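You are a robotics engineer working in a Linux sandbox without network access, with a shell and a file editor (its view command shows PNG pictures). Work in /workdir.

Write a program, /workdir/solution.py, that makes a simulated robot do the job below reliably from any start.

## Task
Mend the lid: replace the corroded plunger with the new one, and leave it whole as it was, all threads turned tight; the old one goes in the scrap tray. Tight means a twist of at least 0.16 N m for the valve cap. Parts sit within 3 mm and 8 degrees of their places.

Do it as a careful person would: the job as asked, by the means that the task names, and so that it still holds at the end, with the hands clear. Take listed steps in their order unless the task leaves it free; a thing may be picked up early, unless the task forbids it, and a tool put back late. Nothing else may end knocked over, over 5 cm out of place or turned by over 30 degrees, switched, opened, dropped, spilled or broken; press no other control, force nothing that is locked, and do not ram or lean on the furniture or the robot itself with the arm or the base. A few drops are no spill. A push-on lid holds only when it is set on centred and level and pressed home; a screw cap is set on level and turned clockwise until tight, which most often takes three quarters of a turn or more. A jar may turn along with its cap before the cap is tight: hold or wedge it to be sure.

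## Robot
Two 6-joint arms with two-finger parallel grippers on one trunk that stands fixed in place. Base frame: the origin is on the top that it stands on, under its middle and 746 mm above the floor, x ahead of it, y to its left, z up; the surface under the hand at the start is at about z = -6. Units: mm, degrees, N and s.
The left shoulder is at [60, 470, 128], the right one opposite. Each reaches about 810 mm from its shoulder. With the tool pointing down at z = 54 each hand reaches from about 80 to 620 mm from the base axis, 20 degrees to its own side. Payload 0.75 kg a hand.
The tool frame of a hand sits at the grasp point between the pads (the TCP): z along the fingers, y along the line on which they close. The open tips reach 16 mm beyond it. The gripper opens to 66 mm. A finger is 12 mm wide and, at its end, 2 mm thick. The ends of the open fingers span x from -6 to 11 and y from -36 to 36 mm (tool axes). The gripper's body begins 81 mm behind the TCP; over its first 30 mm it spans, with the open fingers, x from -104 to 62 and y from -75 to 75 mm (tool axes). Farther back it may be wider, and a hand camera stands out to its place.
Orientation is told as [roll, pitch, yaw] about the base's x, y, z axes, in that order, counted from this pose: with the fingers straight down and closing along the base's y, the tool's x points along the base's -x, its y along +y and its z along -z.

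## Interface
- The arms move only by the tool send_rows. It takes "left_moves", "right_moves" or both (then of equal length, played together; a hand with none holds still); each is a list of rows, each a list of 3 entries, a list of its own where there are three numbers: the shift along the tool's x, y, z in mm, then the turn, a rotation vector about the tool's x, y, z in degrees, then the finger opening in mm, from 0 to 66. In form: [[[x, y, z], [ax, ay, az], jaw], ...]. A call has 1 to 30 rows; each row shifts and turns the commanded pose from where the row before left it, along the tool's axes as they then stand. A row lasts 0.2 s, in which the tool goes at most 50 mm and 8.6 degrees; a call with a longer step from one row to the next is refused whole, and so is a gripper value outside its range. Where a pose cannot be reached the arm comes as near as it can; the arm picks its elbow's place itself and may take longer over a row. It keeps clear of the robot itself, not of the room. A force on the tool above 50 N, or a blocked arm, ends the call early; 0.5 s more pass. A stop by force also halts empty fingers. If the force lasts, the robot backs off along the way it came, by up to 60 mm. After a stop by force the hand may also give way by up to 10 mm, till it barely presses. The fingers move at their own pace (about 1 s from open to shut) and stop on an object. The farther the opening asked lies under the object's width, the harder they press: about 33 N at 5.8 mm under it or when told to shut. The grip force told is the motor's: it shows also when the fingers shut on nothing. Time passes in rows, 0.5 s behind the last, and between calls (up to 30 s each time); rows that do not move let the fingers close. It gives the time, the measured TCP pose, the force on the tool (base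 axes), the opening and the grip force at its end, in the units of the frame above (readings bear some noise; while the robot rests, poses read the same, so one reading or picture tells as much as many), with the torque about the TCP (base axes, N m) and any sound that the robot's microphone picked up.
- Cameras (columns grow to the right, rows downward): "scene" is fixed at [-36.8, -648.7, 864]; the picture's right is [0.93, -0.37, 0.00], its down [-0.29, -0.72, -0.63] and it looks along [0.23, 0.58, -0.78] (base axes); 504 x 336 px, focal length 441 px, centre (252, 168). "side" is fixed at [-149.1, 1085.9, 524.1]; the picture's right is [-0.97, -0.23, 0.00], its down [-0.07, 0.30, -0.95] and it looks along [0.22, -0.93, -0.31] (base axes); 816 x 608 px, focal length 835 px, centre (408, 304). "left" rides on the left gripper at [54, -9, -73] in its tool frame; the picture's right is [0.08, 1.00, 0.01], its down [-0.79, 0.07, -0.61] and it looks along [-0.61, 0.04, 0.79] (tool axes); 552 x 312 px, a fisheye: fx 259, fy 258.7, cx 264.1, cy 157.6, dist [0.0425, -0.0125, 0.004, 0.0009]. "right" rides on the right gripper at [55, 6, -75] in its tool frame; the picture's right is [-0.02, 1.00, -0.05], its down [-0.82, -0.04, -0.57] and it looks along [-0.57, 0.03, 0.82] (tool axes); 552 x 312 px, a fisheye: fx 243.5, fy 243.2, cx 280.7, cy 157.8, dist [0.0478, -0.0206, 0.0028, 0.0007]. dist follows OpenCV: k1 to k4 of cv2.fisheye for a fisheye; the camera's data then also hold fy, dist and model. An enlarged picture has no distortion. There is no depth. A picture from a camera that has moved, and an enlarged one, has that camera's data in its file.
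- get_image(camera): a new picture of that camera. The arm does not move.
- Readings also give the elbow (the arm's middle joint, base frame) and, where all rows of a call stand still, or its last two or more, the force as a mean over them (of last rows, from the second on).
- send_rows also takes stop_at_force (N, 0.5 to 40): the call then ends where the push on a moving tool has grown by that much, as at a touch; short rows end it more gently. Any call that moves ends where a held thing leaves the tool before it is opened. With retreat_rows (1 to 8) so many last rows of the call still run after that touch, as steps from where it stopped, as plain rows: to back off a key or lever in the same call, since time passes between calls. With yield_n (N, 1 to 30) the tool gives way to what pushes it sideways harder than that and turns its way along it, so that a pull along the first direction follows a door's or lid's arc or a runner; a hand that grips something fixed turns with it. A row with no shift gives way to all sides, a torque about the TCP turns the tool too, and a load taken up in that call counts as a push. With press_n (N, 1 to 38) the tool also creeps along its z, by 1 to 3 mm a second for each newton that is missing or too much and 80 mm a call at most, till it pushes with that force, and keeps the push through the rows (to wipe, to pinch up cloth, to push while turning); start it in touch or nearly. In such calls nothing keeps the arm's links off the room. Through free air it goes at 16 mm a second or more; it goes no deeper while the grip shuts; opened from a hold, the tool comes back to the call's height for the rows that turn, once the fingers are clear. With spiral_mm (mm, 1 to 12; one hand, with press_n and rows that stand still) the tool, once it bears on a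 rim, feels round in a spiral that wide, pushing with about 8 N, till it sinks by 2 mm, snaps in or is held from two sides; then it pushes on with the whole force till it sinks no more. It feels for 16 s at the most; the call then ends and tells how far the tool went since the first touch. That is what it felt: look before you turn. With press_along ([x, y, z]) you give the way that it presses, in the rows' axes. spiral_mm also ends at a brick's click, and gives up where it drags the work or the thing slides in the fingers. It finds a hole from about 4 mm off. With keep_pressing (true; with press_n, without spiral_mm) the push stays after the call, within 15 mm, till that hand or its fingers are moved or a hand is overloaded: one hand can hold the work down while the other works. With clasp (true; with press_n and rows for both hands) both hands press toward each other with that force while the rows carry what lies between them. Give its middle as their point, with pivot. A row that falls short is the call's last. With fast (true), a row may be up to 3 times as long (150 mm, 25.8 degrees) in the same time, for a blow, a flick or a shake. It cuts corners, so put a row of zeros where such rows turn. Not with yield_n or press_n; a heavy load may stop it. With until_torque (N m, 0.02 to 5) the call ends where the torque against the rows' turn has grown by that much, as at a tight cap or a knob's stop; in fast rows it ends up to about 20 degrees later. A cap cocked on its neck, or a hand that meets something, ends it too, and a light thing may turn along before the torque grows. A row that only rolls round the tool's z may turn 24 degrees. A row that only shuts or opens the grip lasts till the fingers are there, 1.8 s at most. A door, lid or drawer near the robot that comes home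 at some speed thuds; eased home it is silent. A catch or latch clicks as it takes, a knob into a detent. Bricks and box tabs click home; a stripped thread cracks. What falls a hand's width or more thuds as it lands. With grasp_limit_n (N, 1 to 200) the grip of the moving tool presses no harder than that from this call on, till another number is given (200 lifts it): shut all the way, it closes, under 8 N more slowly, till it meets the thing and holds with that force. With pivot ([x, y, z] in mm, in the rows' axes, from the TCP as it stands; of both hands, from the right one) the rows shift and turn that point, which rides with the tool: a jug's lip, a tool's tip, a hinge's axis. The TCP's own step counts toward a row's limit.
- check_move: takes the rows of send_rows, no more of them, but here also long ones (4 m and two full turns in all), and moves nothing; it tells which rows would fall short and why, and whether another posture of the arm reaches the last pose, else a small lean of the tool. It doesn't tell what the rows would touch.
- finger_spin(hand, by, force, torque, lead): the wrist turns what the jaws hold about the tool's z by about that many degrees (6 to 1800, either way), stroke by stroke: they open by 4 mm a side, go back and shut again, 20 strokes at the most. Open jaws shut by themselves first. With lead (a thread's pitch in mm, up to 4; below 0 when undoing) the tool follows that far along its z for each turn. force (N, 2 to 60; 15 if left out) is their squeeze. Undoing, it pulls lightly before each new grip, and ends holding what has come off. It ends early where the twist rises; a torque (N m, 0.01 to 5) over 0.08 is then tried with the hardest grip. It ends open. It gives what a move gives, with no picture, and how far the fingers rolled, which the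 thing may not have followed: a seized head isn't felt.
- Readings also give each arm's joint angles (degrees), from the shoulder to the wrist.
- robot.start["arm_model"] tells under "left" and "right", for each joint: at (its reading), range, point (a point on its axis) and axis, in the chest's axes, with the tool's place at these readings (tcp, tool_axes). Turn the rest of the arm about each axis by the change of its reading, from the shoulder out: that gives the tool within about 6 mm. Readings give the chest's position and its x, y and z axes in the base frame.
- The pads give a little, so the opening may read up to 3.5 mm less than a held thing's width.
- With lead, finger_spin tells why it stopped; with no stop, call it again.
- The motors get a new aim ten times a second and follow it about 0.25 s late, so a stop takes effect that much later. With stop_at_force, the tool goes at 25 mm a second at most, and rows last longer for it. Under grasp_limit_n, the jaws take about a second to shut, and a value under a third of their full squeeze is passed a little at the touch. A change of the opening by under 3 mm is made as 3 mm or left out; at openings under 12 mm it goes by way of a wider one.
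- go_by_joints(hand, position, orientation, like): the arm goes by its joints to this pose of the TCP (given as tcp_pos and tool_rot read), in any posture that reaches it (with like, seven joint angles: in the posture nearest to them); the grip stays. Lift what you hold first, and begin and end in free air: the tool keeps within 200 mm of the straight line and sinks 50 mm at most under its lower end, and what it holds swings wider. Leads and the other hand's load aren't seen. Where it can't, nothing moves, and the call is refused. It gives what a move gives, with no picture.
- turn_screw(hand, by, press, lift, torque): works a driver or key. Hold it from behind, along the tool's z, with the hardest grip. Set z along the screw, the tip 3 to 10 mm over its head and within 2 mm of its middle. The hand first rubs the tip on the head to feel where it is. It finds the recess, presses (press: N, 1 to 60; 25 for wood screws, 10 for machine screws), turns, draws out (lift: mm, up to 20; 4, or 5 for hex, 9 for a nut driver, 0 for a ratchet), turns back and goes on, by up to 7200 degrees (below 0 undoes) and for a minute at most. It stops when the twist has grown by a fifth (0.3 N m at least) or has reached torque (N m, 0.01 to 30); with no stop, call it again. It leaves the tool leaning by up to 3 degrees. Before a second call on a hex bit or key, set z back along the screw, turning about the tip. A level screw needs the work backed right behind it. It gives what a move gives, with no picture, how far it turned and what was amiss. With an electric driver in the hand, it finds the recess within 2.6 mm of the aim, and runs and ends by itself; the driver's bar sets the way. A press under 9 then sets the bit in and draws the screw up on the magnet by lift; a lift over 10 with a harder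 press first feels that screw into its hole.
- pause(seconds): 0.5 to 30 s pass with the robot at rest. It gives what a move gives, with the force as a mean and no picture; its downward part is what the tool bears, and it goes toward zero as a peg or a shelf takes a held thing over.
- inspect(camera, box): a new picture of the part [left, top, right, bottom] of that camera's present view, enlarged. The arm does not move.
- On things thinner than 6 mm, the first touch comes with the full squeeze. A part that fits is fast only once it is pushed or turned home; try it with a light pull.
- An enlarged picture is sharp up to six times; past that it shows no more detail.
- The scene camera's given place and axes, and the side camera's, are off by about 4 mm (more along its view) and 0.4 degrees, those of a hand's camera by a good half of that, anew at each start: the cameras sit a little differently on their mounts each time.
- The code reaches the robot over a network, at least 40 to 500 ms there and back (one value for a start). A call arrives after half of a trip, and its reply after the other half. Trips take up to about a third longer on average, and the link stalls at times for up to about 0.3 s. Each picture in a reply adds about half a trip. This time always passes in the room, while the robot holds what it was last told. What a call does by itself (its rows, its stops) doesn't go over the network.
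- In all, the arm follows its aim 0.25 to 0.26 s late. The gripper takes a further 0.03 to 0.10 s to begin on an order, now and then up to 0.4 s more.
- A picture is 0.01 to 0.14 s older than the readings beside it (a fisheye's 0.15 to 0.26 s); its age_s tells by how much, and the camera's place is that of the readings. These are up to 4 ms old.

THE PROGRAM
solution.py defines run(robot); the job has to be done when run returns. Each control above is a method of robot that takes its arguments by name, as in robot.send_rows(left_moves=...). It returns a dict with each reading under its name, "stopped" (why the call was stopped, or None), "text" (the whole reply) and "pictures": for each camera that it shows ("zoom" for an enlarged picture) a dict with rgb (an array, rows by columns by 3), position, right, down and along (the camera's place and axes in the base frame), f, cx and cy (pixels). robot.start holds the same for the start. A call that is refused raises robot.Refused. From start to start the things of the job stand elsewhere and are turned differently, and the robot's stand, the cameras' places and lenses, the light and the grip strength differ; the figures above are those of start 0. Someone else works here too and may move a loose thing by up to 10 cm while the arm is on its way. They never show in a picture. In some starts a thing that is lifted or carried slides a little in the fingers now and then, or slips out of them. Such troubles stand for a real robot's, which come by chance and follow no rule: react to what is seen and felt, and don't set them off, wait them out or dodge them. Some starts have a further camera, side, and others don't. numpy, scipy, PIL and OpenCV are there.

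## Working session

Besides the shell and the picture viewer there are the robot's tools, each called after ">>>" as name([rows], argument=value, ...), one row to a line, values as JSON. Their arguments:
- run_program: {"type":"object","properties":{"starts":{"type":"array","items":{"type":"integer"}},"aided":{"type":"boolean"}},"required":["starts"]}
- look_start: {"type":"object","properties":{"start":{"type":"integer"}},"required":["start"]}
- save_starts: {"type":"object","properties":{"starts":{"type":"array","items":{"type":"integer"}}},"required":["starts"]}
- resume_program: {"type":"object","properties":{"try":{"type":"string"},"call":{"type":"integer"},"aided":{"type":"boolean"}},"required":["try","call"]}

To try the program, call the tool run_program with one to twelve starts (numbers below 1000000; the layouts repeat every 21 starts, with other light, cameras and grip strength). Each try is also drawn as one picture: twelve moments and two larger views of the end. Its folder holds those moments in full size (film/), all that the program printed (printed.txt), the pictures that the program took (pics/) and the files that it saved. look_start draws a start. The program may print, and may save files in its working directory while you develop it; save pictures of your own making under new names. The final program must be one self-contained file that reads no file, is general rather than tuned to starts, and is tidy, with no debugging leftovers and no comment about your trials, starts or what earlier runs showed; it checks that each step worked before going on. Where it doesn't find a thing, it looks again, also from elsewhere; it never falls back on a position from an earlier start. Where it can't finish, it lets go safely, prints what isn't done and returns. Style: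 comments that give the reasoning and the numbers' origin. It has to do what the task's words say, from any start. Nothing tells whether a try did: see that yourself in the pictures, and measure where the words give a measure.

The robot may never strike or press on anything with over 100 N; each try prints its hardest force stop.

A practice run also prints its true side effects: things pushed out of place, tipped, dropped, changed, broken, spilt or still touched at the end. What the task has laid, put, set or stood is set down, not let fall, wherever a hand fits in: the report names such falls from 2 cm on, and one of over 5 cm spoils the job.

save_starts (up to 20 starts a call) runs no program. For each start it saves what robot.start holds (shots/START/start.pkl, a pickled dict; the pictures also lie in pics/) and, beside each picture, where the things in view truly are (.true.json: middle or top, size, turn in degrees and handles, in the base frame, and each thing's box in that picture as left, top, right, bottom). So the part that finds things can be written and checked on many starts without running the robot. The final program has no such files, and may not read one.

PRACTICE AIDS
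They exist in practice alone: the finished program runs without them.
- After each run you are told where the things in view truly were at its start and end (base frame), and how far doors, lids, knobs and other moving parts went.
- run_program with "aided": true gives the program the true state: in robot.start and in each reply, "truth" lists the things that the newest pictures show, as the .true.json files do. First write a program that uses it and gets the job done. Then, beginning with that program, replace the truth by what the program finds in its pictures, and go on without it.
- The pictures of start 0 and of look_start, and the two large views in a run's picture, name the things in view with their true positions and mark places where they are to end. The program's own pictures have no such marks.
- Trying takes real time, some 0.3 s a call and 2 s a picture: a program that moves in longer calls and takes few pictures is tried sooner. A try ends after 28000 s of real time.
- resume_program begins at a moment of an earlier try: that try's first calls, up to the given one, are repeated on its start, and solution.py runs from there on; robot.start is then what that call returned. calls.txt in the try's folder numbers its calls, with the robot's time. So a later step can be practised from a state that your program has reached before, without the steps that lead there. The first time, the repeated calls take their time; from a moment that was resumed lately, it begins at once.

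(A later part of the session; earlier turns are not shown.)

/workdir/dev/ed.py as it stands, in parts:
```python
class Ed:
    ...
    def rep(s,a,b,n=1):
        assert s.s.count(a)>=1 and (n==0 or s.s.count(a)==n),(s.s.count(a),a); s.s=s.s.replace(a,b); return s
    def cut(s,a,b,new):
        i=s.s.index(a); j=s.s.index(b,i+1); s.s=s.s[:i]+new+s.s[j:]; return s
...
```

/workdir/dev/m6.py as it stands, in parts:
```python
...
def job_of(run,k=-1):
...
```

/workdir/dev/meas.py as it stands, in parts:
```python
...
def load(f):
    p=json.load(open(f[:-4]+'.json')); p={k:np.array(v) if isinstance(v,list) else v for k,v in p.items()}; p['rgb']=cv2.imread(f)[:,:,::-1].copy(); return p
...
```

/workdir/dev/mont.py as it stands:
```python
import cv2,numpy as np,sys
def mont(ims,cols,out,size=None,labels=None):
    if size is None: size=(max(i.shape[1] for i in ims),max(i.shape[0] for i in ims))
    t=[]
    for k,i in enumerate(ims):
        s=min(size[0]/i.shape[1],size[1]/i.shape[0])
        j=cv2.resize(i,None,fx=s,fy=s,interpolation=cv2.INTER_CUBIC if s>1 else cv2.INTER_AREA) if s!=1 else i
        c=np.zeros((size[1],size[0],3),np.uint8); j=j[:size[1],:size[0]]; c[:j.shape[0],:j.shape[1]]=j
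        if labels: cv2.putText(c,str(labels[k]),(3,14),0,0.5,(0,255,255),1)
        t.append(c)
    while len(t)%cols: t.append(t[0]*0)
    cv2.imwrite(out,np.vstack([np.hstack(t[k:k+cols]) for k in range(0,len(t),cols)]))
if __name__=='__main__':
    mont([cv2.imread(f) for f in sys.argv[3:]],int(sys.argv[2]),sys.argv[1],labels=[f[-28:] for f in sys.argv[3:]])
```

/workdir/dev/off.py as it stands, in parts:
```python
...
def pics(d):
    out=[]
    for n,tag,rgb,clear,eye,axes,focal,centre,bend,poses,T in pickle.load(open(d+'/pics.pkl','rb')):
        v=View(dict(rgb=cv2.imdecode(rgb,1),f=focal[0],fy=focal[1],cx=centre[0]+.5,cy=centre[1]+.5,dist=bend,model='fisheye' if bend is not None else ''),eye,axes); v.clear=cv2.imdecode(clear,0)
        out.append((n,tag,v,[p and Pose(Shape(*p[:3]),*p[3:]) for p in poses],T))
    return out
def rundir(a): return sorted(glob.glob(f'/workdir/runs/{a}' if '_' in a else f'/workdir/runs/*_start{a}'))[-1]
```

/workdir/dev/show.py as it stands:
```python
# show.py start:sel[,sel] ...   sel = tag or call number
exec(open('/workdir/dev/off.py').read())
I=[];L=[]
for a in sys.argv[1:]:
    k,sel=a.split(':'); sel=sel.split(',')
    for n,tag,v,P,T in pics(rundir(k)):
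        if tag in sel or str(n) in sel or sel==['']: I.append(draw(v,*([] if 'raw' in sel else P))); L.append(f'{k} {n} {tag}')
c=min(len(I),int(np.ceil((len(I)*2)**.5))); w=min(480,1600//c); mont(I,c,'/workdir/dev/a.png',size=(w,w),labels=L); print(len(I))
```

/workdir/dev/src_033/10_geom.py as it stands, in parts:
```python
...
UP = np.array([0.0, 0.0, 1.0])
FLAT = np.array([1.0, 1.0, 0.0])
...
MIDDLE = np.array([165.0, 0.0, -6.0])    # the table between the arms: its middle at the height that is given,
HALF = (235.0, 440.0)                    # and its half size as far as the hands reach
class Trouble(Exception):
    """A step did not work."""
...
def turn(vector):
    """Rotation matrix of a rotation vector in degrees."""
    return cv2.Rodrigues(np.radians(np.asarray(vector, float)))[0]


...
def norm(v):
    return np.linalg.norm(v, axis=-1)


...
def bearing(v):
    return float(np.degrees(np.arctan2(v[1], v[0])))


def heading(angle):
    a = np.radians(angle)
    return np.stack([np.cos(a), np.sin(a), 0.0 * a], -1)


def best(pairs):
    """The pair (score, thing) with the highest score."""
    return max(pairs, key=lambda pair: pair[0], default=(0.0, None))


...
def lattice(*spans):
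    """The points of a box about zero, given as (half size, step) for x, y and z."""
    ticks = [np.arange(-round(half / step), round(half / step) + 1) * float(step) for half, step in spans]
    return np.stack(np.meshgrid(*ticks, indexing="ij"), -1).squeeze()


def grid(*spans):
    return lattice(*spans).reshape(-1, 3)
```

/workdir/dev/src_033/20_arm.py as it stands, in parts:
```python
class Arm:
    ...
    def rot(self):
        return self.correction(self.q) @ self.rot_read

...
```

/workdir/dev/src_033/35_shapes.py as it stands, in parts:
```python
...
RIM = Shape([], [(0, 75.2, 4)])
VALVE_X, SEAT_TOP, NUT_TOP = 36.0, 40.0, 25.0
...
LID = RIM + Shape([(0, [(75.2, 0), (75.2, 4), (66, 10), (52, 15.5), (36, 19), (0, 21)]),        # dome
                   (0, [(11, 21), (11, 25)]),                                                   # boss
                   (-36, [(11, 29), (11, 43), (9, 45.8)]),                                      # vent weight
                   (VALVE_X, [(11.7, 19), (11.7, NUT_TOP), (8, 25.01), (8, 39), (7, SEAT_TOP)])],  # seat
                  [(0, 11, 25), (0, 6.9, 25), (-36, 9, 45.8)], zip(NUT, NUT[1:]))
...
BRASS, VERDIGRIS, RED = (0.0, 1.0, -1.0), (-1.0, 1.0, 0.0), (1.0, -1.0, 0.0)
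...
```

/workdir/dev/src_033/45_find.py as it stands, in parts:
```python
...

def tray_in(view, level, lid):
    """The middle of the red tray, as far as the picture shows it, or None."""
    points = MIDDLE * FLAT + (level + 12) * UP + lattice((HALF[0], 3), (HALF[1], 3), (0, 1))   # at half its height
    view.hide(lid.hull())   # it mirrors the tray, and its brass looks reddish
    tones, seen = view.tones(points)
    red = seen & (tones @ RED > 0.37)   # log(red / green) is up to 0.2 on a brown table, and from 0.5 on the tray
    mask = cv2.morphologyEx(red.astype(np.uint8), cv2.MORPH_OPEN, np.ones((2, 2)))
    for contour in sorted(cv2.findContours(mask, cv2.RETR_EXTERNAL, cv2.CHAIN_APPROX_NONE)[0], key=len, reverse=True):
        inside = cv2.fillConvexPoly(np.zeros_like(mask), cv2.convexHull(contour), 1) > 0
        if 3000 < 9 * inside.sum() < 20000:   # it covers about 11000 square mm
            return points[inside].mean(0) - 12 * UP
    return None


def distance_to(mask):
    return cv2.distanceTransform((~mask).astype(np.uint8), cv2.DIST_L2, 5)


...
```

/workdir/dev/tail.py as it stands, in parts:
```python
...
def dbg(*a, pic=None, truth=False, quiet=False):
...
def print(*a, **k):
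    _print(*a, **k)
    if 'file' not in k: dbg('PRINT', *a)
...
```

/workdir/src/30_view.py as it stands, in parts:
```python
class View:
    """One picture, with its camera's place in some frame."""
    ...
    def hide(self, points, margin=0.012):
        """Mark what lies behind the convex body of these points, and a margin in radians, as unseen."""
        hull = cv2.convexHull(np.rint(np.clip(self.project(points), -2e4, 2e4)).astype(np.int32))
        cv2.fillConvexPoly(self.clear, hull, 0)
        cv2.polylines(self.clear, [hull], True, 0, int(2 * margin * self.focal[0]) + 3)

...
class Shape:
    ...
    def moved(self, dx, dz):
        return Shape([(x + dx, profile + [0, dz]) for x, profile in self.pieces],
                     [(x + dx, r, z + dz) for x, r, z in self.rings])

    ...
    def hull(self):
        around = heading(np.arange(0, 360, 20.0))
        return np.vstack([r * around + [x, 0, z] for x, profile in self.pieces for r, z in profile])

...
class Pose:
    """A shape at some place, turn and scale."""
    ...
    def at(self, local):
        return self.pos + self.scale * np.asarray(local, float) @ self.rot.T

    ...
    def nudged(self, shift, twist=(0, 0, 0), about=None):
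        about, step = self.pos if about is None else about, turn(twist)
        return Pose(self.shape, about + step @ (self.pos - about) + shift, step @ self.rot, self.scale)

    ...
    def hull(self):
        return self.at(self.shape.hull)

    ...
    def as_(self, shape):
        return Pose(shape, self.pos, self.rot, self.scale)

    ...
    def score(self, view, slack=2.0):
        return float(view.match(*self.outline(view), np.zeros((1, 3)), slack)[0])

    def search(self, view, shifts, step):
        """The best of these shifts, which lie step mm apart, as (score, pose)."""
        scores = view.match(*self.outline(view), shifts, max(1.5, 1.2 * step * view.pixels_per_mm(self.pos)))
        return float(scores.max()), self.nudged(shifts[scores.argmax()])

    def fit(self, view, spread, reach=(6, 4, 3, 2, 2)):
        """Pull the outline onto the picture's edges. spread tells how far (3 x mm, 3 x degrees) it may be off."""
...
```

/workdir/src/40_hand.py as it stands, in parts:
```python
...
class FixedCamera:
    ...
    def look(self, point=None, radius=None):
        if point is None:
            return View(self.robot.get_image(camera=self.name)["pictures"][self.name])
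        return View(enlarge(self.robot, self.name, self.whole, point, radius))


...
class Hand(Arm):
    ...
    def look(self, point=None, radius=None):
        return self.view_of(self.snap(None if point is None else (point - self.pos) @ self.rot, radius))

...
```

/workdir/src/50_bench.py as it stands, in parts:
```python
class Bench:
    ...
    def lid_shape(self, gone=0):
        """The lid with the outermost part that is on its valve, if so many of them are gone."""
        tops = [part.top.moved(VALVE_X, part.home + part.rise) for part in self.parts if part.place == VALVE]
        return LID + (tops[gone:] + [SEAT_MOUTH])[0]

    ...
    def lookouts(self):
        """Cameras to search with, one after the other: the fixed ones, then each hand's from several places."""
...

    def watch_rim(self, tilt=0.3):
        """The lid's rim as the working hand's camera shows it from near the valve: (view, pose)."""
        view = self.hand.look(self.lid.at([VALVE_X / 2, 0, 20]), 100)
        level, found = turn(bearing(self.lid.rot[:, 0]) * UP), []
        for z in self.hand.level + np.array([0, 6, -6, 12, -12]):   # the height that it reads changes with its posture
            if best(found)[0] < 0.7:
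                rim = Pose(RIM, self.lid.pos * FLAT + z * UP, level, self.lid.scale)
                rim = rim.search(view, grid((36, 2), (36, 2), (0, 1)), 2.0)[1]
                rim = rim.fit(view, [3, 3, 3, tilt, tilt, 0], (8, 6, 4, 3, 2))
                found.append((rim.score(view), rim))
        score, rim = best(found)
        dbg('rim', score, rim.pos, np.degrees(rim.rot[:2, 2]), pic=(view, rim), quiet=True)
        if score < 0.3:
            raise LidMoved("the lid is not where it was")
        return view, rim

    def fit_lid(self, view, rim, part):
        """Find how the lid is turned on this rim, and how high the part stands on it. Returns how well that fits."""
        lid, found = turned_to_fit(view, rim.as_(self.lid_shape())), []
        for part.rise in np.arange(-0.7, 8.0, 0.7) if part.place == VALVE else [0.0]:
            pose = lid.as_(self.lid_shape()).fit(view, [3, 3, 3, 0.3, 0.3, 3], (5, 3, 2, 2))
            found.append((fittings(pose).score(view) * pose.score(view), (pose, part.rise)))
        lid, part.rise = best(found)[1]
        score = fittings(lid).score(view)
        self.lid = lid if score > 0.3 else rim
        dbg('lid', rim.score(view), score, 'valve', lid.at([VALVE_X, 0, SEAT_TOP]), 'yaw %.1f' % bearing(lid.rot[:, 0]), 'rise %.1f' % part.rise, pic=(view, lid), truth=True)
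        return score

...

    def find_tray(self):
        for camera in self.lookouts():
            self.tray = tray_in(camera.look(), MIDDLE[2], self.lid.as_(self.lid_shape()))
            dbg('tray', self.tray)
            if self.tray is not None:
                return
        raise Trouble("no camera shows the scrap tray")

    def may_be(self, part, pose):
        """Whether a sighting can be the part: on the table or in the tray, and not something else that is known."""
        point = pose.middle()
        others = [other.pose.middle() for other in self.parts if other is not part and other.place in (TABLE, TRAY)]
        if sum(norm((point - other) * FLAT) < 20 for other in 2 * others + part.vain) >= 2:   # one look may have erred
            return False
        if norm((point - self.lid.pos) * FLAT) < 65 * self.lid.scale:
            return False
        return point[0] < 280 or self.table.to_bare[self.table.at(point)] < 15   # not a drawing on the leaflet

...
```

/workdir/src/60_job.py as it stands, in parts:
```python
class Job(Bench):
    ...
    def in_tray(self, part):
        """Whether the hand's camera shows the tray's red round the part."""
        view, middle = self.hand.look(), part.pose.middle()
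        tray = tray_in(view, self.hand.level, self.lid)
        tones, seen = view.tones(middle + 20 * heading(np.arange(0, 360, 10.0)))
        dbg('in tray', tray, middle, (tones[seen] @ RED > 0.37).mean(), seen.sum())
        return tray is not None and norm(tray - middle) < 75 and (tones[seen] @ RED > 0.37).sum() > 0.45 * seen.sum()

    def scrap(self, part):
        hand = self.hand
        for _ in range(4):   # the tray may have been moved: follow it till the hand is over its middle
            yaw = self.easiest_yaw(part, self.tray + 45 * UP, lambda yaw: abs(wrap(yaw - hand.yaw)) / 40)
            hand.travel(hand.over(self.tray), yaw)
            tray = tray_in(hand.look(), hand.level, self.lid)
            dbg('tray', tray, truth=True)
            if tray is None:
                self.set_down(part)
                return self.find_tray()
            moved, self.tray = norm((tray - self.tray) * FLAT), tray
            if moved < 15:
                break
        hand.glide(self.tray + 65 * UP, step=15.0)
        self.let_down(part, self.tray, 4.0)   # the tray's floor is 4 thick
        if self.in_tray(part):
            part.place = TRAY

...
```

View /workdir/dev/a.png

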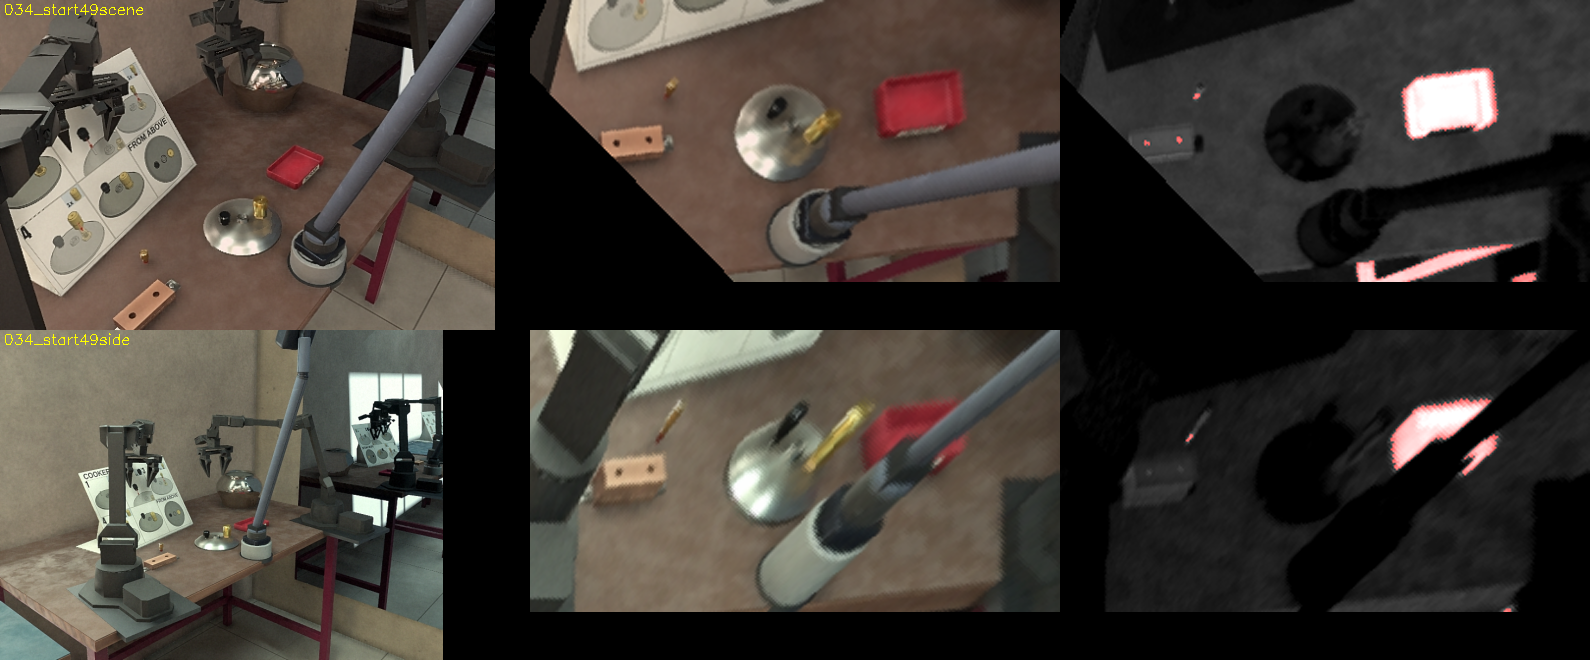

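```bash
cd /workdir && ls shots | tr '\n' ' '; cat > dev/n5.py <<'EOF'
exec(open('/workdir/dev/off.py').read())
import json
S={}
for f in sorted(glob.glob('shots/*/start.pkl')): S[int(f.split('/')[1])]=f
for f in sorted(glob.glob('runs/*/start.pkl')): S[int(f.split('/')[1].split('start')[1])]=f
TR={}
for k,f in S.items():
    st=pickle.load(open(f,'rb'))
    for t in st.get('truth') or []:
        if t['name']=='scrap tray' and st['time']==0: TR[k%21]=t
if __name__=='__main__':
  for k,f in sorted(S.items(),key=lambda p:(p[0]%21,p[0])):
    st=pickle.load(open(f,'rb')); out=[]
    if k%21 not in TR or st['time']>0: continue
    t=TR[k%21]
    for c in ('scene','side'):
        if c not in st['pictures']: continue
        v=View(st['pictures'][c]); points = MIDDLE * FLAT + 6 * UP + lattice((HALF[0], 3), (HALF[1], 3), (0, 1))
        tones,seen=v.tones(points); r=tones@RED; inner=seen&(abs(points-MIDDLE)[...,:2]<(150,340)).all(-1); near=seen&(norm((points-t['centre'])*FLAT)<35)
        m=cv2.morphologyEx((seen&(r>.37)).astype(np.uint8),cv2.MORPH_OPEN,np.ones((2,2))); n,lab,stat,cen=cv2.connectedComponentsWithStats(m)
        out.append('%s table %.2f/%.2f tray %.2f %s'%(c,np.median(r[inner]),np.percentile(r[inner],80),np.percentile(r[near],75) if near.any() else 0,[(int(9*stat[i,4]),*points[lab==i].mean(0)[:2].astype(int).tolist()) for i in range(1,n) if 9*stat[i,4]>1200]))
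    print(k,t['centre'][:2],t['size'][:2],*out)
EOF
python dev/n5.py
```

```text
0 1 10 1008 1009 1010 1011 1012 1013 1014 1015 11 12 13 14 15 16 17 18 2 21 22 23 24 29 3 30 33 4 42 43 5 50 51 54 6 7 8 9 0 [50.0, -191.0] [112.0, 97.0] scene table 0.04/0.05 tray 0.68 [(9918, 52, -175)] side table 0.02/0.04 tray 1.11 [(7668, 84, -192)]
21 [50.0, -191.0] [112.0, 97.0] scene table 0.12/0.14 tray 1.01 [(12834, 57, -192)] side table 0.01/0.03 tray 0.61 [(14463, 62, -181)]
42 [50.0, -191.0] [112.0, 97.0] scene table 0.10/0.12 tray 0.96 [(13176, 50, -192)] side table 0.05/0.06 tray 0.68 [(11430, 52, -191)]
1008 [50.0, -191.0] [112.0, 97.0] scene table 0.14/0.16 tray 0.80 [(12141, 59, -189)] side table 0.13/0.16 tray 0.91 [(16767, 49, -189)]
1 [58.0, -186.0] [115.0, 91.0] scene table -0.06/-0.03 tray 0.50 [(10188, 62, -184)] side table 0.15/0.18 tray 0.01 [(3348, 31, -235), (2835, 110, -178)]
22 [58.0, -186.0] [115.0, 91.0] scene table 0.09/0.10 tray 0.57 [(11538, 67, -181)] side table 0.09/0.11 tray 1.16 [(16353, 59, -182)]
43 [58.0, -186.0] [115.0, 91.0] scene table 0.03/0.05 tray 0.49 [(11304, 62, -183)] side table 0.01/0.03 tray 0.78 [(6597, 49, -231)]
1009 [58.0, -186.0] [115.0, 91.0] scene table 0.08/0.09 tray 0.52 [(11520, 62, -184)] side table 0.15/0.16 tray 1.08 [(16488, 69, -187)]
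2 [67.0, -163.0] [115.0, 96.0] scene table 0.14/0.16 tray 0.97 [(12420, 67, -162)] side table 0.12/0.14 tray 0.98 [(15363, 89, -155)]
23 [67.0, -163.0] [115.0, 96.0] scene table 0.07/0.08 tray 0.82 [(12150, 75, -168)] side table 0.05/0.07 tray 0.77 [(14328, 69, -167)]
44 [67.0, -163.0] [115.0, 96.0] scene table 0.13/0.15 tray 0.62 [(1224, -55, 219), (12303, 84, -159)] side table 0.20/0.22 tray 1.07 [(17208, 72, -148)]
1010 [67.0, -163.0] [115.0, 96.0] scene table 0.06/0.08 tray 0.66 [(1224, -61, 333), (12249, 67, -147)] side table -0.00/0.03 tray 0.57 [(13455, 73, -157)]
3 [167.0, -206.0] [117.0, 87.0] scene table 0.10/0.11 tray 0.93 [(13293, 174, -211)] side table 0.07/0.09 tray 0.90 [(10629, 175, -238)]
24 [167.0, -206.0] [117.0, 87.0] scene table 0.09/0.11 tray 0.96 [(11934, 174, -197)] side table 0.10/0.11 tray 0.62 [(2511, 153, -250), (4887, 200, -180)]
45 [167.0, -206.0] [117.0, 87.0] scene table 0.11/0.12 tray 1.07 [(12177, 179, -205)] side table 0.06/0.08 tray -0.02 [(1872, 155, -269), (4887, 210, -197)]
1011 [167.0, -206.0] [117.0, 87.0] scene table 0.18/0.20 tray 1.14 [(12771, 168, -197)] side table -0.04/-0.03 tray 0.58 [(11898, 174, -190)]
4 [97.0, -249.0] [112.0, 97.0] scene table 0.06/0.07 tray 0.54 [(11484, 104, -247)] side table 0.12/0.15 tray 0.64 [(14994, 112, -245)]
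25 [97.0, -249.0] [112.0, 97.0] scene table -0.01/-0.00 tray 0.47 [(10845, 110, -240)] side table 0.00/0.01 tray 0.47 [(12888, 125, -237)]
46 [97.0, -249.0] [112.0, 97.0] scene table 0.05/0.07 tray 0.81 [(12456, 101, -249)] side table 0.10/0.11 tray 0.60 [(1953, -51, 280), (12654, 108, -244)]
1012 [97.0, -249.0] [112.0, 97.0] scene table 0.11/0.13 tray 0.58 [(11970, 111, -236)] side table 0.12/0.14 tray 0.85 [(15984, 94, -266)]
5 [137.0, -199.0] [111.0, 88.0] scene table 0.15/0.16 tray 0.79 [(11313, 144, -189)] side table 0.06/0.08 tray 0.98 [(11304, 162, -203)]
26 [137.0, -199.0] [111.0, 88.0] scene table 0.15/0.17 tray 1.01 [(12276, 141, -203)] side table 0.02/0.04 tray 0.74 [(12933, 157, -186)]
47 [137.0, -199.0] [111.0, 88.0] scene table 0.06/0.07 tray 0.57 [(10971, 141, -196)] side table 0.14/0.16 tray 1.14 [(12555, 155, -205)]
1013 [137.0, -199.0] [111.0, 88.0] scene table -0.01/0.01 tray 0.72 [(10791, 140, -207)] side table -0.01/0.00 tray 0.59 [(11781, 148, -184)]
6 [156.0, -189.0] [111.0, 91.0] scene table 0.06/0.08 tray 1.07 [(13041, 164, -192)] side table 0.03/0.06 tray 0.62 [(13014, 165, -178)]
27 [156.0, -189.0] [111.0, 91.0] scene table 0.11/0.13 tray 0.84 [(12015, 157, -200)] side table 0.09/0.12 tray 0.89 [(13806, 181, -200)]
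48 [156.0, -189.0] [111.0, 91.0] scene table 0.03/0.05 tray 0.90 [(13482, 173, -201)] side table 0.01/0.05 tray 0.50 [(15444, 182, -170)]
1014 [156.0, -189.0] [111.0, 91.0] scene table 0.09/0.10 tray 0.83 [(11457, 163, -180)] side table 0.14/0.16 tray 0.88 [(15066, 179, -173)]
7 [205.0, -185.0] [125.0, 84.0] scene table 0.00/0.02 tray 0.84 [(2493, -45, -199), (12303, 217, -194)] side table 0.11/0.12 tray 0.39 [(2403, 208, -243), (6030, 241, -158)]
28 [205.0, -185.0] [125.0, 84.0] scene table 0.18/0.20 tray 1.13 [(2826, -51, -215), (14067, 206, -190)] side table 0.16/0.18 tray 0.91 [(2763, 202, -257), (6633, 239, -172)]
49 [205.0, -185.0] [125.0, 84.0] scene table 0.21/0.23 tray 1.06 [(5517, -40, -165), (14355, 232, -205)] side table 0.10/0.12 tray 0.74 [(1377, 198, -257), (8505, 241, -175)]
1015 [205.0, -185.0] [125.0, 84.0] scene table 0.08/0.10 tray 0.77 [(11646, 217, -176)] side table 0.01/0.04 tray 0.91 [(2295, -53, -143), (16155, 234, -219)]
8 [185.0, -261.0] [124.0, 84.0] scene table 0.06/0.07 tray 0.55 [(7956, 190, -241)] side table 0.12/0.14 tray 1.08 [(1548, -63, -226), (15120, 194, -266)]
29 [185.0, -261.0] [124.0, 84.0] scene table 0.09/0.11 tray 0.58 [(11070, 186, -252)] side table 0.16/0.20 tray 0.98 [(16398, 194, -262)]
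50 [185.0, -261.0] [124.0, 84.0] scene table 0.13/0.14 tray 0.77 [(11277, 176, -268)] side table 0.12/0.15 tray 0.88 [(7659, 226, -259)]
9 [217.0, 10.0] [125.0, 96.0] scene table 0.13/0.15 tray 1.05 [(14508, 226, 3)] side table 0.10/0.14 tray 0.97 [(17820, 240, -3)]
30 [217.0, 10.0] [125.0, 96.0] scene table 0.12/0.14 tray 0.54 [(13248, 222, 13)] side table 0.13/0.15 tray 0.82 [(16929, 237, 0)]
51 [217.0, 10.0] [125.0, 96.0] scene table 0.03/0.04 tray 0.97 [(13626, 228, 8)] side table 0.01/0.03 tray 1.08 [(15165, 231, -1)]
72 [217.0, 10.0] [125.0, 96.0] scene table 0.09/0.11 tray 0.57 [(12582, 228, 18)] side table 0.03/0.05 tray 0.48 [(14121, 214, 21)]
10 [133.0, -298.0] [125.0, 92.0] scene table 0.08/0.09 tray 0.74 [(13032, 140, -286)] side table 0.07/0.09 tray 1.07 [(9720, 167, -291)]
31 [133.0, -298.0] [125.0, 92.0] scene table 0.07/0.09 tray 1.04 [(12222, 161, -311)] side table 0.07/0.10 tray 1.01 [(11385, 142, -341)]
52 [133.0, -298.0] [125.0, 92.0] scene table 0.11/0.13 tray 1.17 [(14814, 140, -301)] side table 0.13/0.14 tray 0.78 [(14499, 155, -284)]
11 [148.0, -198.0] [113.0, 95.0] scene table 0.13/0.14 tray 0.90 [(8163, 175, -182)] side table 0.09/0.11 tray 0.66 [(6444, 146, -245)]
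32 [148.0, -198.0] [113.0, 95.0] scene table 0.15/0.17 tray 1.05 [(12141, 149, -195)] side table 0.05/0.09 tray 1.02 [(1458, -65, -131), (15876, 162, -211)]
53 [148.0, -198.0] [113.0, 95.0] scene table 0.04/0.06 tray 0.95 [(8073, 170, -184)] side table 0.01/0.03 tray 0.66 [(12681, 152, -194)]
12 [179.0, -324.0] [118.0, 88.0] scene table 0.07/0.09 tray 1.14 [(13455, 183, -316)] side table 0.05/0.06 tray 1.00 [(17073, 182, -349)]
33 [179.0, -324.0] [118.0, 88.0] scene table -0.04/-0.03 tray 0.55 [(9729, 191, -318)] side table 0.03/0.04 tray 0.93 [(13599, 186, -344)]
54 [179.0, -324.0] [118.0, 88.0] scene table 0.12/0.13 tray 0.74 [(10944, 196, -327)] side table 0.01/0.02 tray 0.54 [(5751, 193, -293)]
13 [166.0, -203.0] [129.0, 85.0] scene table 0.14/0.16 tray 1.06 [(1404, -61, -298), (12519, 173, -201)] side table 0.12/0.14 tray 0.92 [(14184, 167, -204)]
34 [166.0, -203.0] [129.0, 85.0] scene table 0.02/0.03 tray 0.74 [(11079, 175, -213)] side table 0.07/0.09 tray -0.05 [(1872, 157, -274), (3906, 206, -166)]
55 [166.0, -203.0] [129.0, 85.0] scene table 0.05/0.06 tray 1.01 [(1269, -58, -39), (12906, 169, -199)] side table 0.03/0.04 tray 0.83 [(13707, 172, -201)]
15 [106.0, -254.0] [126.0, 90.0] scene table 0.14/0.16 tray 1.17 [(14769, 114, -259)] side table 0.11/0.14 tray 0.84 [(9234, 143, -281)]
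36 [106.0, -254.0] [126.0, 90.0] scene table 0.13/0.14 tray 1.06 [(14184, 108, -252)] side table 0.10/0.12 tray 0.92 [(10296, 129, -263)]
16 [67.0, -126.0] [128.0, 83.0] scene table 0.09/0.11 tray 0.67 [(11844, 72, -118)] side table 0.07/0.08 tray 0.93 [(15732, 66, -124)]
37 [67.0, -126.0] [128.0, 83.0] scene table 0.03/0.04 tray 0.49 [(10800, 69, -123)] side table 0.10/0.11 tray 0.88 [(14643, 73, -113)]
17 [169.0, -190.0] [115.0, 89.0] scene table -0.01/0.01 tray 0.27 [(2007, -52, -290), (5004, 204, -172)] side table 0.09/0.12 tray 1.09 [(8487, 191, -239)]
38 [169.0, -190.0] [115.0, 89.0] scene table 0.03/0.05 tray 0.96 [(1971, -51, -231), (10431, 184, -176)] side table 0.13/0.16 tray 1.07 [(13401, 175, -192)]
18 [91.0, -180.0] [124.0, 92.0] scene table 0.15/0.17 tray 0.97 [(13266, 98, -168)] side table 0.10/0.14 tray 0.65 [(15966, 100, -168)]
39 [91.0, -180.0] [124.0, 92.0] scene table 0.21/0.24 tray 1.15 [(11538, 115, -174)] side table 0.16/0.19 tray 0.74 [(13653, 93, -181)]
```

```bash
cd /workdir && cat > /tmp/p3.py <<'EOF'
exec(open('/workdir/dev/ed.py').read())
with Ed('45_find.py') as e:
    e.cut("def tray_in(","def distance_to(",'''def red_at(view, points):
    """Which of these points show the tray's red, and which are seen at all.
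    The table's log(red / green) is 0 to 0.2, and the tray's is higher by 0.45 or more."""
    table, seen = view.tones(MIDDLE + grid((150, 10), (340, 10), (0, 1)))
    usual = np.clip(np.median(np.r_[table[seen] @ RED, 0.1]), 0.0, 0.25)
    tones, seen = view.tones(points)
    return seen & (tones @ RED > usual + 0.28), seen


def tray_in(view, level, lid):
    """The middle of the red tray, as far as the picture shows it, or None."""
    points = MIDDLE * FLAT + (level + 12) * UP + lattice((HALF[0], 3), (HALF[1], 3), (0, 1))   # at half its height
    view.hide(lid.hull())   # it mirrors the tray, and its brass looks reddish
    (red, seen), found = red_at(view, points), []
    mask = cv2.morphologyEx(red.astype(np.uint8), cv2.MORPH_OPEN, np.ones((2, 2)))
    for contour in cv2.findContours(mask, cv2.RETR_EXTERNAL, cv2.CHAIN_APPROX_NONE)[0]:
        inside = cv2.fillConvexPoly(np.zeros_like(mask), cv2.convexHull(contour), 1) > 0
        middle = points[inside].mean(0) - 12 * UP
        # It is a solid patch of about 11000 square mm. What is red behind the trunk is off the table.
        if 3000 < 9 * inside.sum() < 20000 and red[inside & seen].mean() > 0.6 and middle[0] > 0:
            found.append((red[inside].sum(), middle))
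    return best(found)[1]


''')
with Ed('60_job.py') as e:
    e.cut("        tones, seen = view.tones(middle + 20","    def scrap(",'''        red, seen = red_at(view, middle + 20 * heading(np.arange(0, 360, 10.0)))
        dbg('in tray', tray, middle, red.sum(), seen.sum(), pic=(view,))
        return tray is not None and norm(tray - middle) < 75 and red.sum() > 0.45 * seen.sum()

''')
    e.rep('''            tray = tray_in(hand.look(), hand.level, self.lid)
''','''            tray = tray_in(hand.look(), hand.level, self.lid)
''')
with Ed('50_bench.py') as e:
    e.cut("    def find_tray(self):","    def may_be(",'''    def find_tray(self):
        for camera in self.lookouts():
            tray = tray_in(camera.look(), MIDDLE[2], self.lid.as_(self.lid_shape()))
            dbg('tray', tray)
            # Where a hand's camera has missed it, a fixed camera's word is not enough.
            if tray is not None and (self.tray is None or norm(tray - self.tray) > 30 or camera in self.hands):
                self.tray = tray
                return
        raise Trouble("no camera shows the scrap tray")

''')
EOF
python /tmp/p3.py && dev/build.sh && cat > dev/n6.py <<'EOF'
__name__='x'
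exec(open('/workdir/dev/n5.py').read())
for k,f in sorted(S.items(),key=lambda p:(p[0]%21,p[0])):
    st=pickle.load(open(f,'rb')); out=[]
    if k%21 not in TR or st['time']>0: continue
    t=TR[k%21]
    for c in ('scene','side','left','right'):
        if c not in st['pictures']: continue
        v=View(st['pictures'][c]); r=tray_in(v,-6,Pose(LID,[900,900,0],np.eye(3),1.))
        out.append('-' if r is None else int(norm((r-t['centre'])*FLAT)))
    print(k,*out,end=' | ')
EOF
python dev/n6.py
```

```text
1765 solution.py
0 15 33 - - | 21 7 14 - - | 42 0 2 - - | 1008 7 1 - - | 1 2 54 - - | 22 9 4 - - | 43 5 43 - - | 1009 4 10 - - | 2 1 18 - - | 23 7 4 - - | 44 16 15 - - | 1010 15 8 - - | 3 7 26 - - | 24 10 42 - - | 45 11 43 - - | 1011 8 16 - - | 4 6 7 - - | 25 13 27 - - | 46 2 9 - - | 1012 18 16 - - | 5 10 25 - - | 26 5 18 - - | 47 5 19 - - | 1013 9 15 - - | 6 8 12 - - | 27 11 25 - - | 48 19 26 - - | 1014 10 23 - - | 7 14 44 - - | 28 4 36 - - | 49 32 36 - - | 1015 14 42 - - | 8 19 9 - - | 29 8 9 - - | 50 13 42 - - | 9 10 - 53 - | 30 4 18 - - | 51 10 12 23 - | 72 14 12 48 45 | 10 12 34 - - | 31 31 39 - - | 52 8 21 - - | 11 31 43 - - | 32 4 17 - - | 53 25 4 - - | 12 9 24 - - | 33 9 13 - - | 54 16 32 - - | 13 6 3 - - | 34 13 54 - - | 55 4 3 - - | 15 9 45 - - | 36 2 25 - - | 16 8 1 - - | 37 4 13 - - | 17 39 47 - - | 38 20 2 - - | 18 13 12 - - | 39 24 2 - - | 
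```

```bash
cd /workdir && cat > dev/audit.py <<'EOF'
import sys,glob,re
for a in sys.argv[1:]:
  for d in sorted(glob.glob(f'/workdir/runs/{a}*'),key=lambda d:int(d.split('start')[1])):
    t=open(d+'/dbg.txt').read(); f=lambda p:[float(x) for x in re.findall(p,t)]; m=lambda p:min(f(p) or [9])
    steps=''.join({'on the valve':'V','on the table':'T','in a hand':'H','not found':'?','in the scrap tray':'S'}[p] if n[0]!='v' else {'on the valve':'v','on the table':'t','in a hand':'h','not found':'?'}[p] for n,p in re.findall(r'== (valve cap|corroded plunger|new plunger) (on the valve|on the table|in a hand|not found|in the scrap tray)',t))
    k=int(d.split('start')[1])
    rises=re.findall(r'rise (\S+)',t)
    print(f'{k}({k%21})',steps,'rim',m(r's lid (\S+) '),'spot',m(r's spot \w+ (?:cap|plunger) (\d\S*)'),'load',m(r'load .*\] (\d\S*) \['),'eye',m(r'eye .*\] (\S+)'),'finds',t.count(' find '),'from',t.count('lid_from'),'plan',max(f(r'plan (\S+)') or [0]),'down',[round(x,1) for x in f(r' down \[[^\]]*?(\S+) *\]')],'end rise',rises[-1:],'trayNone'*t.count('tray None'),'!!'*t.count('!!'))
EOF
python dev/audit.py 034 033 032
```

```text
30(9) vhtVHSTHVthvvvv rim 0.48 spot 0.74 load 0.63 eye 0.8 finds 1 from 5 plan 21.3 down [-0.9, 4.1] end rise ['-0.7']  
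42(0) vhtVHSTHTHVthvvv rim 0.81 spot 0.78 load 0.73 eye 0.89 finds 1 from 7 plan 17.3 down [-0.8, 3.4] end rise ['0.0']  
44(2) vhtVHSTHVthvvv rim 0.76 spot 0.73 load 0.75 eye 0.86 finds 1 from 5 plan 4.3 down [-0.6, 4.3] end rise ['0.7']  
45(3) vhtVHSTHVthvvvv rim 0.51 spot 0.65 load 0.74 eye 0.93 finds 1 from 5 plan 4.5 down [-1.5, 3.3] end rise ['0.7']  
46(4) vhtVHSTHVthvvv rim 0.66 spot 0.7 load 0.75 eye 0.91 finds 1 from 5 plan 1.5 down [-0.3, 4.9] end rise ['0.7']  
47(5) vhtVHSTHVthvvv rim 0.68 spot 0.72 load 0.76 eye 0.93 finds 1 from 5 plan 38.4 down [17.3, -0.9, 4.3] end rise ['0.0']  
48(6) vhtVHSTHVthvvv rim 0.75 spot 0.64 load 0.72 eye 0.89 finds 1 from 5 plan 4.4 down [-0.4, 5.3] end rise ['0.7']  
49(7) vhtVHTHTHTHSTHVt?thvvv rim 0.59 spot 0.0 load 0.73 eye 0.88 finds 2 from 5 plan 6.0 down [-1.3, 4.6] end rise ['1.4'] trayNonetrayNonetrayNone 
52(10) vhtVHSTHVthvvv rim 0.75 spot 0.75 load 0.81 eye 0.87 finds 1 from 5 plan 3.0 down [0.1, 13.6, 3.8] end rise ['0.0']  
53(11) vhtVHSTHVthvvv rim 0.72 spot 0.76 load 0.77 eye 0.93 finds 1 from 7 plan 4.0 down [-1.0, 3.6] end rise ['0.7']  
55(13) vhtVHSTHVthvvv rim 0.69 spot 0.72 load 0.65 eye 0.96 finds 1 from 5 plan 5.1 down [-0.4, 3.5] end rise ['0.0']  
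72(9) vhtVHSTHVthvvvv rim 0.3 spot 0.76 load 0.74 eye 0.91 finds 1 from 5 plan 24.3 down [-0.9, 4.0] end rise ['-0.7']  
29(8) vhVHTHth rim 0.49 spot 0.81 load 0.82 eye 0.91 finds 1 from 5 plan 4.4 down [-0.5, 2.8] end rise ['0.0']  
30(9) vvhVHTHth rim 0.71 spot 0.73 load 0.75 eye 0.79 finds 1 from 5 plan 21.3 down [-0.2, 3.8] end rise ['-0.7']  
33(12) vhVHTHTHth rim 0.7 spot 0.74 load 0.75 eye 0.83 finds 1 from 5 plan 26.6 down [-0.5, 3.2] end rise ['1.4']  
38(17) vhVHTHth rim 0.67 spot 0.71 load 0.58 eye 0.89 finds 1 from 5 plan 5.9 down [-0.9, 4.8] end rise ['0.0']  
42(0) vvvvvvvv rim 9 spot 9 load 9 eye 0.92 finds 1 from 9 plan 0 down [] end rise []  
43(1) v?VHTHTHTHthth rim 0.73 spot 0.47 load 0.71 eye 0.92 finds 2 from 5 plan 20.2 down [-0.2, 3.3] end rise ['0.7']  !!
50(8) vhVHTHth rim 0.59 spot 0.64 load 0.59 eye 0.9 finds 1 from 9 plan 5.8 down [0.3, 2.8] end rise ['0.7']  
51(9) vhVHTHth rim 0.62 spot 0.76 load 0.66 eye 0.93 finds 1 from 5 plan 21.3 down [-1.1, 4.4] end rise ['0.7']  
54(12) v?VHTHTHthththth rim 0.68 spot 0.42 load 0.59 eye 0.81 finds 2 from 5 plan 40.6 down [-0.6, 3.4] end rise ['0.0']  !!
72(9) vvv rim 0.44 spot 9 load 9 eye 0.91 finds 1 from 8 plan 0 down [] end rise ['4.2']  !!
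22(1) vhVHTHth rim 0.74 spot 0.82 load 0.79 eye 0.9 finds 1 from 5 plan 5.1 down [-0.1, 18.9, 3.4] end rise ['0.7']  
23(2) vhVHTHth rim 0.75 spot 0.71 load 0.63 eye 0.9 finds 1 from 5 plan 4.5 down [-1.0, 4.8] end rise ['0.7']  
24(3) vhVHTHth rim 0.74 spot 0.75 load 0.74 eye 0.9 finds 1 from 5 plan 6.0 down [15.0, -0.5, 3.3] end rise ['-0.7']  
25(4) vhVHTHTHTHth rim 0.58 spot 0.67 load 0.75 eye 0.89 finds 1 from 5 plan 23.0 down [-0.1, 4.6] end rise ['1.4']  
26(5) vhVHTHth rim 0.73 spot 0.8 load 0.71 eye 0.94 finds 1 from 5 plan 4.6 down [-1.3, 4.8] end rise ['0.7']  
29(8) vvvvvvhVHT?T?T?T?T?T?T?T rim 0.59 spot 0.0 load 0.76 eye 0.9 finds 8 from 5 plan 150.0 down [] end rise ['0.0']  !!!!!!!!!!
30(9) vvvvvvvv rim 9 spot 9 load 9 eye 0.78 finds 1 from 5 plan 0 down [] end rise []  
33(12) vhVHTHT?THT?T??T?THTHth rim 0.61 spot 0.0 load 0.74 eye 0.83 finds 12 from 5 plan 26.5 down [-0.1, 3.4] end rise ['0.7']  
34(13) vhVHTHth rim 0.53 spot 0.61 load 0.78 eye 0.91 finds 1 from 5 plan 5.4 down [-1.4, 3.3] end rise ['0.7']  
35(14) vhVHTHth rim 0.7 spot 0.75 load 0.77 eye 0.91 finds 1 from 5 plan 4.9 down [-0.8, 4.2] end rise ['0.7']  
36(15) vhVHTHTHth rim 0.74 spot 0.81 load 0.77 eye 0.9 finds 1 from 5 plan 15.5 down [0.2, 4.0] end rise ['0.0']  
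37(16) vhVHTHth rim 0.71 spot 0.6 load 0.68 eye 0.91 finds 1 from 5 plan 3.8 down [-0.4, 4.5] end rise ['1.4']  
```

```bash
cd /workdir && for s in 72 30 45; do grep "s lid 0\.[2345]" runs/034_start$s/dbg.txt | cut -c1-150; echo; done; A=""; for s in 72 30 45; do A="$A 034_start$s:$(grep "s lid " runs/034_start$s/dbg.txt | sort -k4 -n | awk '{print $1}' | uniq | head -2 | tr '\n' ',' | sed 's/,$//')"; done; echo $A; python dev/show.py $A
```

```text
80 136s lid 0.55 0.6 valve [103.   95.9  34.8] yaw -73.3 rise -0.7 
372 589s lid 0.49 0.75 valve [101.8  96.4  33.5] yaw -73.9 rise 4.9   T: L[90,132,18] y-74 t0 N[100,94,39] y29 t0
409 638s lid 0.31 0.74 valve [101.3  95.3  33.4] yaw -74.3 rise 4.2   T: C[99,94,45] y-156 t0 N[99,93,39] y29 t0
441 682s lid 0.4 0.77 valve [101.   93.8  34.2] yaw -75.0 rise 1.4   T: N[99,93,39] y28 t0
473 725s lid 0.3 0.77 valve [101.2  95.3  33.6] yaw -74.5 rise 1.4 

466 626s lid 0.48 0.67 valve [112.5  81.2  34.3] yaw -66.9 rise 0.7 

112 183s lid 0.51 0.76 valve [159.8  -1.7  31.2] yaw -71.3 rise 0.0 
119 196s lid 0.54 0.77 valve [159.3  -1.9  30.9] yaw -71.7 rise 1.4 
126 210s lid 0.54 0.76 valve [158.9  -2.8  30.7] yaw -72.1 rise 2.1 
133 223s lid 0.55 0.74 valve [159.   -2.6  30.8] yaw -72.0 rise 2.8   T: C[157,-3,35] y5 t0
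140 236s lid 0.54 0.77 valve [159.   -2.7  30.8] yaw -72.1 rise 2.8   T: C[157,-3,36] y162 t0
147 249s lid 0.51 0.73 valve [159.   -2.7  31.1] yaw -72.1 rise 2.1   T: C[157,-3,36] y-38 t0

034_start72:473,409 034_start30:466,402 034_start45:112,147
12
```

View /workdir/dev/a.png

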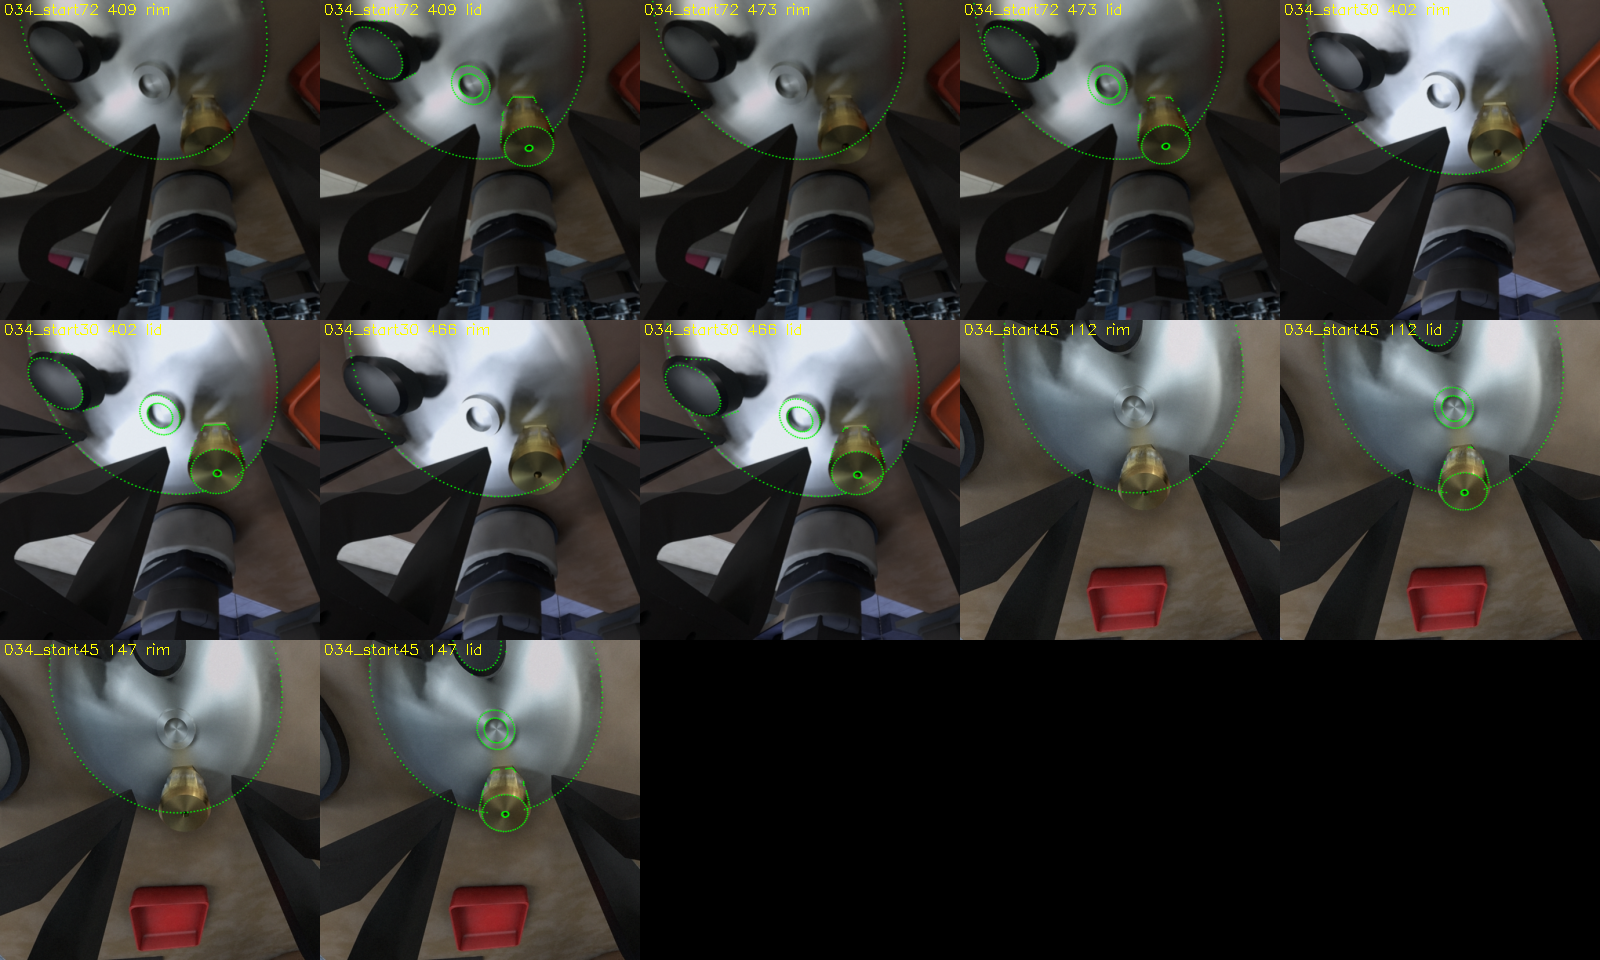

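```bash
cd /workdir && cat > /tmp/p4.py <<'EOF'
exec(open('/workdir/dev/ed.py').read())
with Ed('50_bench.py') as e:
    e.cut("    def watch_rim(","        score, rim = best(found)",'''    def watch_rim(self, tilt=0.3):
        """Where the working hand's camera shows the lid from near the valve: (view, pose). The rim tells that
        however the lid is turned; if it is faint, the fittings help, as they last stood."""
        view = self.hand.look(self.lid.at([VALVE_X / 2, 0, 20]), 100)
        level, found = turn(bearing(self.lid.rot[:, 0]) * UP), []
        heights = self.hand.level + np.array([0, 6, -6, 12, -12])   # the height that the arm reads changes with its posture
        for shape, z in product((RIM, self.lid_shape()), heights):
            if best(found)[0] < 0.7:
                rim = Pose(shape, self.lid.pos * FLAT + z * UP, level, self.lid.scale)
                rim = rim.search(view, grid((36, 2), (36, 2), (0, 1)), 2.0)[1]
                rim = rim.fit(view, [3, 3, 3, tilt, tilt, 0 if shape is RIM else 5], (8, 6, 4, 3, 2))
                found.append((rim.score(view), rim))
''')
    e.rep("self.lid = lid if score > 0.3 else rim","self.lid = lid if score > 0.3 else rim.as_(LID)")
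EOF
python /tmp/p4.py && dev/build.sh && cat > dev/n7.py <<'EOF'
__name__='x'
exec(open('/workdir/dev/m6.py').read())
rng=np.random.default_rng(1)
for run in sys.argv[1:]:
    j,T=job_of(run); A=pics(rundir(run)); out=[]; fl=[]
    for i,(n,t,v,P,T) in enumerate(A):
        if t!='rim' or P[0].score(v)>0.62: continue
        nxt=[p for p in A if p[0]==n and p[1]=='lid']; ref=nxt[-1][3][0] if nxt else P[0]
        j.hand.look=lambda *a:v; j.hand.level=ref.pos[2]+2
        j.lid_shape=lambda gone=0:(ref.shape if nxt else LID+j.cap.top.moved(VALVE_X,29))
        j.lid=ref.nudged([4,-5,0],[0,0,4]); t0=time.time()
        try: r=j.watch_rim(.3 if nxt else 2.)[1]; out.append((n,round(P[0].score(v),2),round(r.score(v),2),round(float(norm(r.at([36,0,40])-ref.at([36,0,40]))),1),round(time.time()-t0,1)))
        except LidMoved: out.append((n,'lost'))
        j.lid=ref.nudged(rng.uniform(65,100)*heading(rng.uniform(0,360)))
        try: r=j.watch_rim()[1]; fl.append(round(r.score(v),2))
        except LidMoved: pass
    print(run,out,'false',fl)
EOF
python dev/n7.py 034_start72 033_start72 034_start30 034_start45 033_start29
```

```text
1767 solution.py
034_start72 [(80, 0.55, 0.58, 0.1, 0.4), (106, 0.61, 0.68, 0.0, 0.4), (126, 0.42, 0.43, 9.4, 0.4), (372, 0.49, 0.61, 0.1, 0.4), (409, 0.31, 0.58, 0.1, 0.4), (441, 0.4, 0.58, 0.1, 0.4), (473, 0.3, 0.6, 0.1, 0.4)] false []
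033_start72 [(83, 0.54, 0.58, 3.2, 0.4), (133, 0.57, 0.64, 0.1, 0.4), (147, 0.59, 0.63, 0.0, 0.4), (154, 0.58, 0.65, 0.0, 0.4), (161, 0.58, 0.58, 3.2, 0.4), (168, 0.6, 0.61, 3.1, 0.4), (174, 0.37, 0.43, 23.3, 0.4), (230, 0.46, 0.57, 0.7, 0.4)] false [0.34]
034_start30 [(402, 0.62, 0.71, 0.0, 0.2), (466, 0.48, 0.66, 2.8, 0.4)] false []
034_start45 [(112, 0.51, 0.65, 0.0, 0.4), (119, 0.54, 0.65, 0.0, 0.4), (126, 0.54, 0.66, 0.0, 0.4), (133, 0.55, 0.67, 0.0, 0.4), (140, 0.54, 0.66, 0.0, 0.4), (147, 0.51, 0.62, 0.0, 0.4)] false []
033_start29 [(82, 0.61, 0.77, 0.0, 0.1)] false []
```

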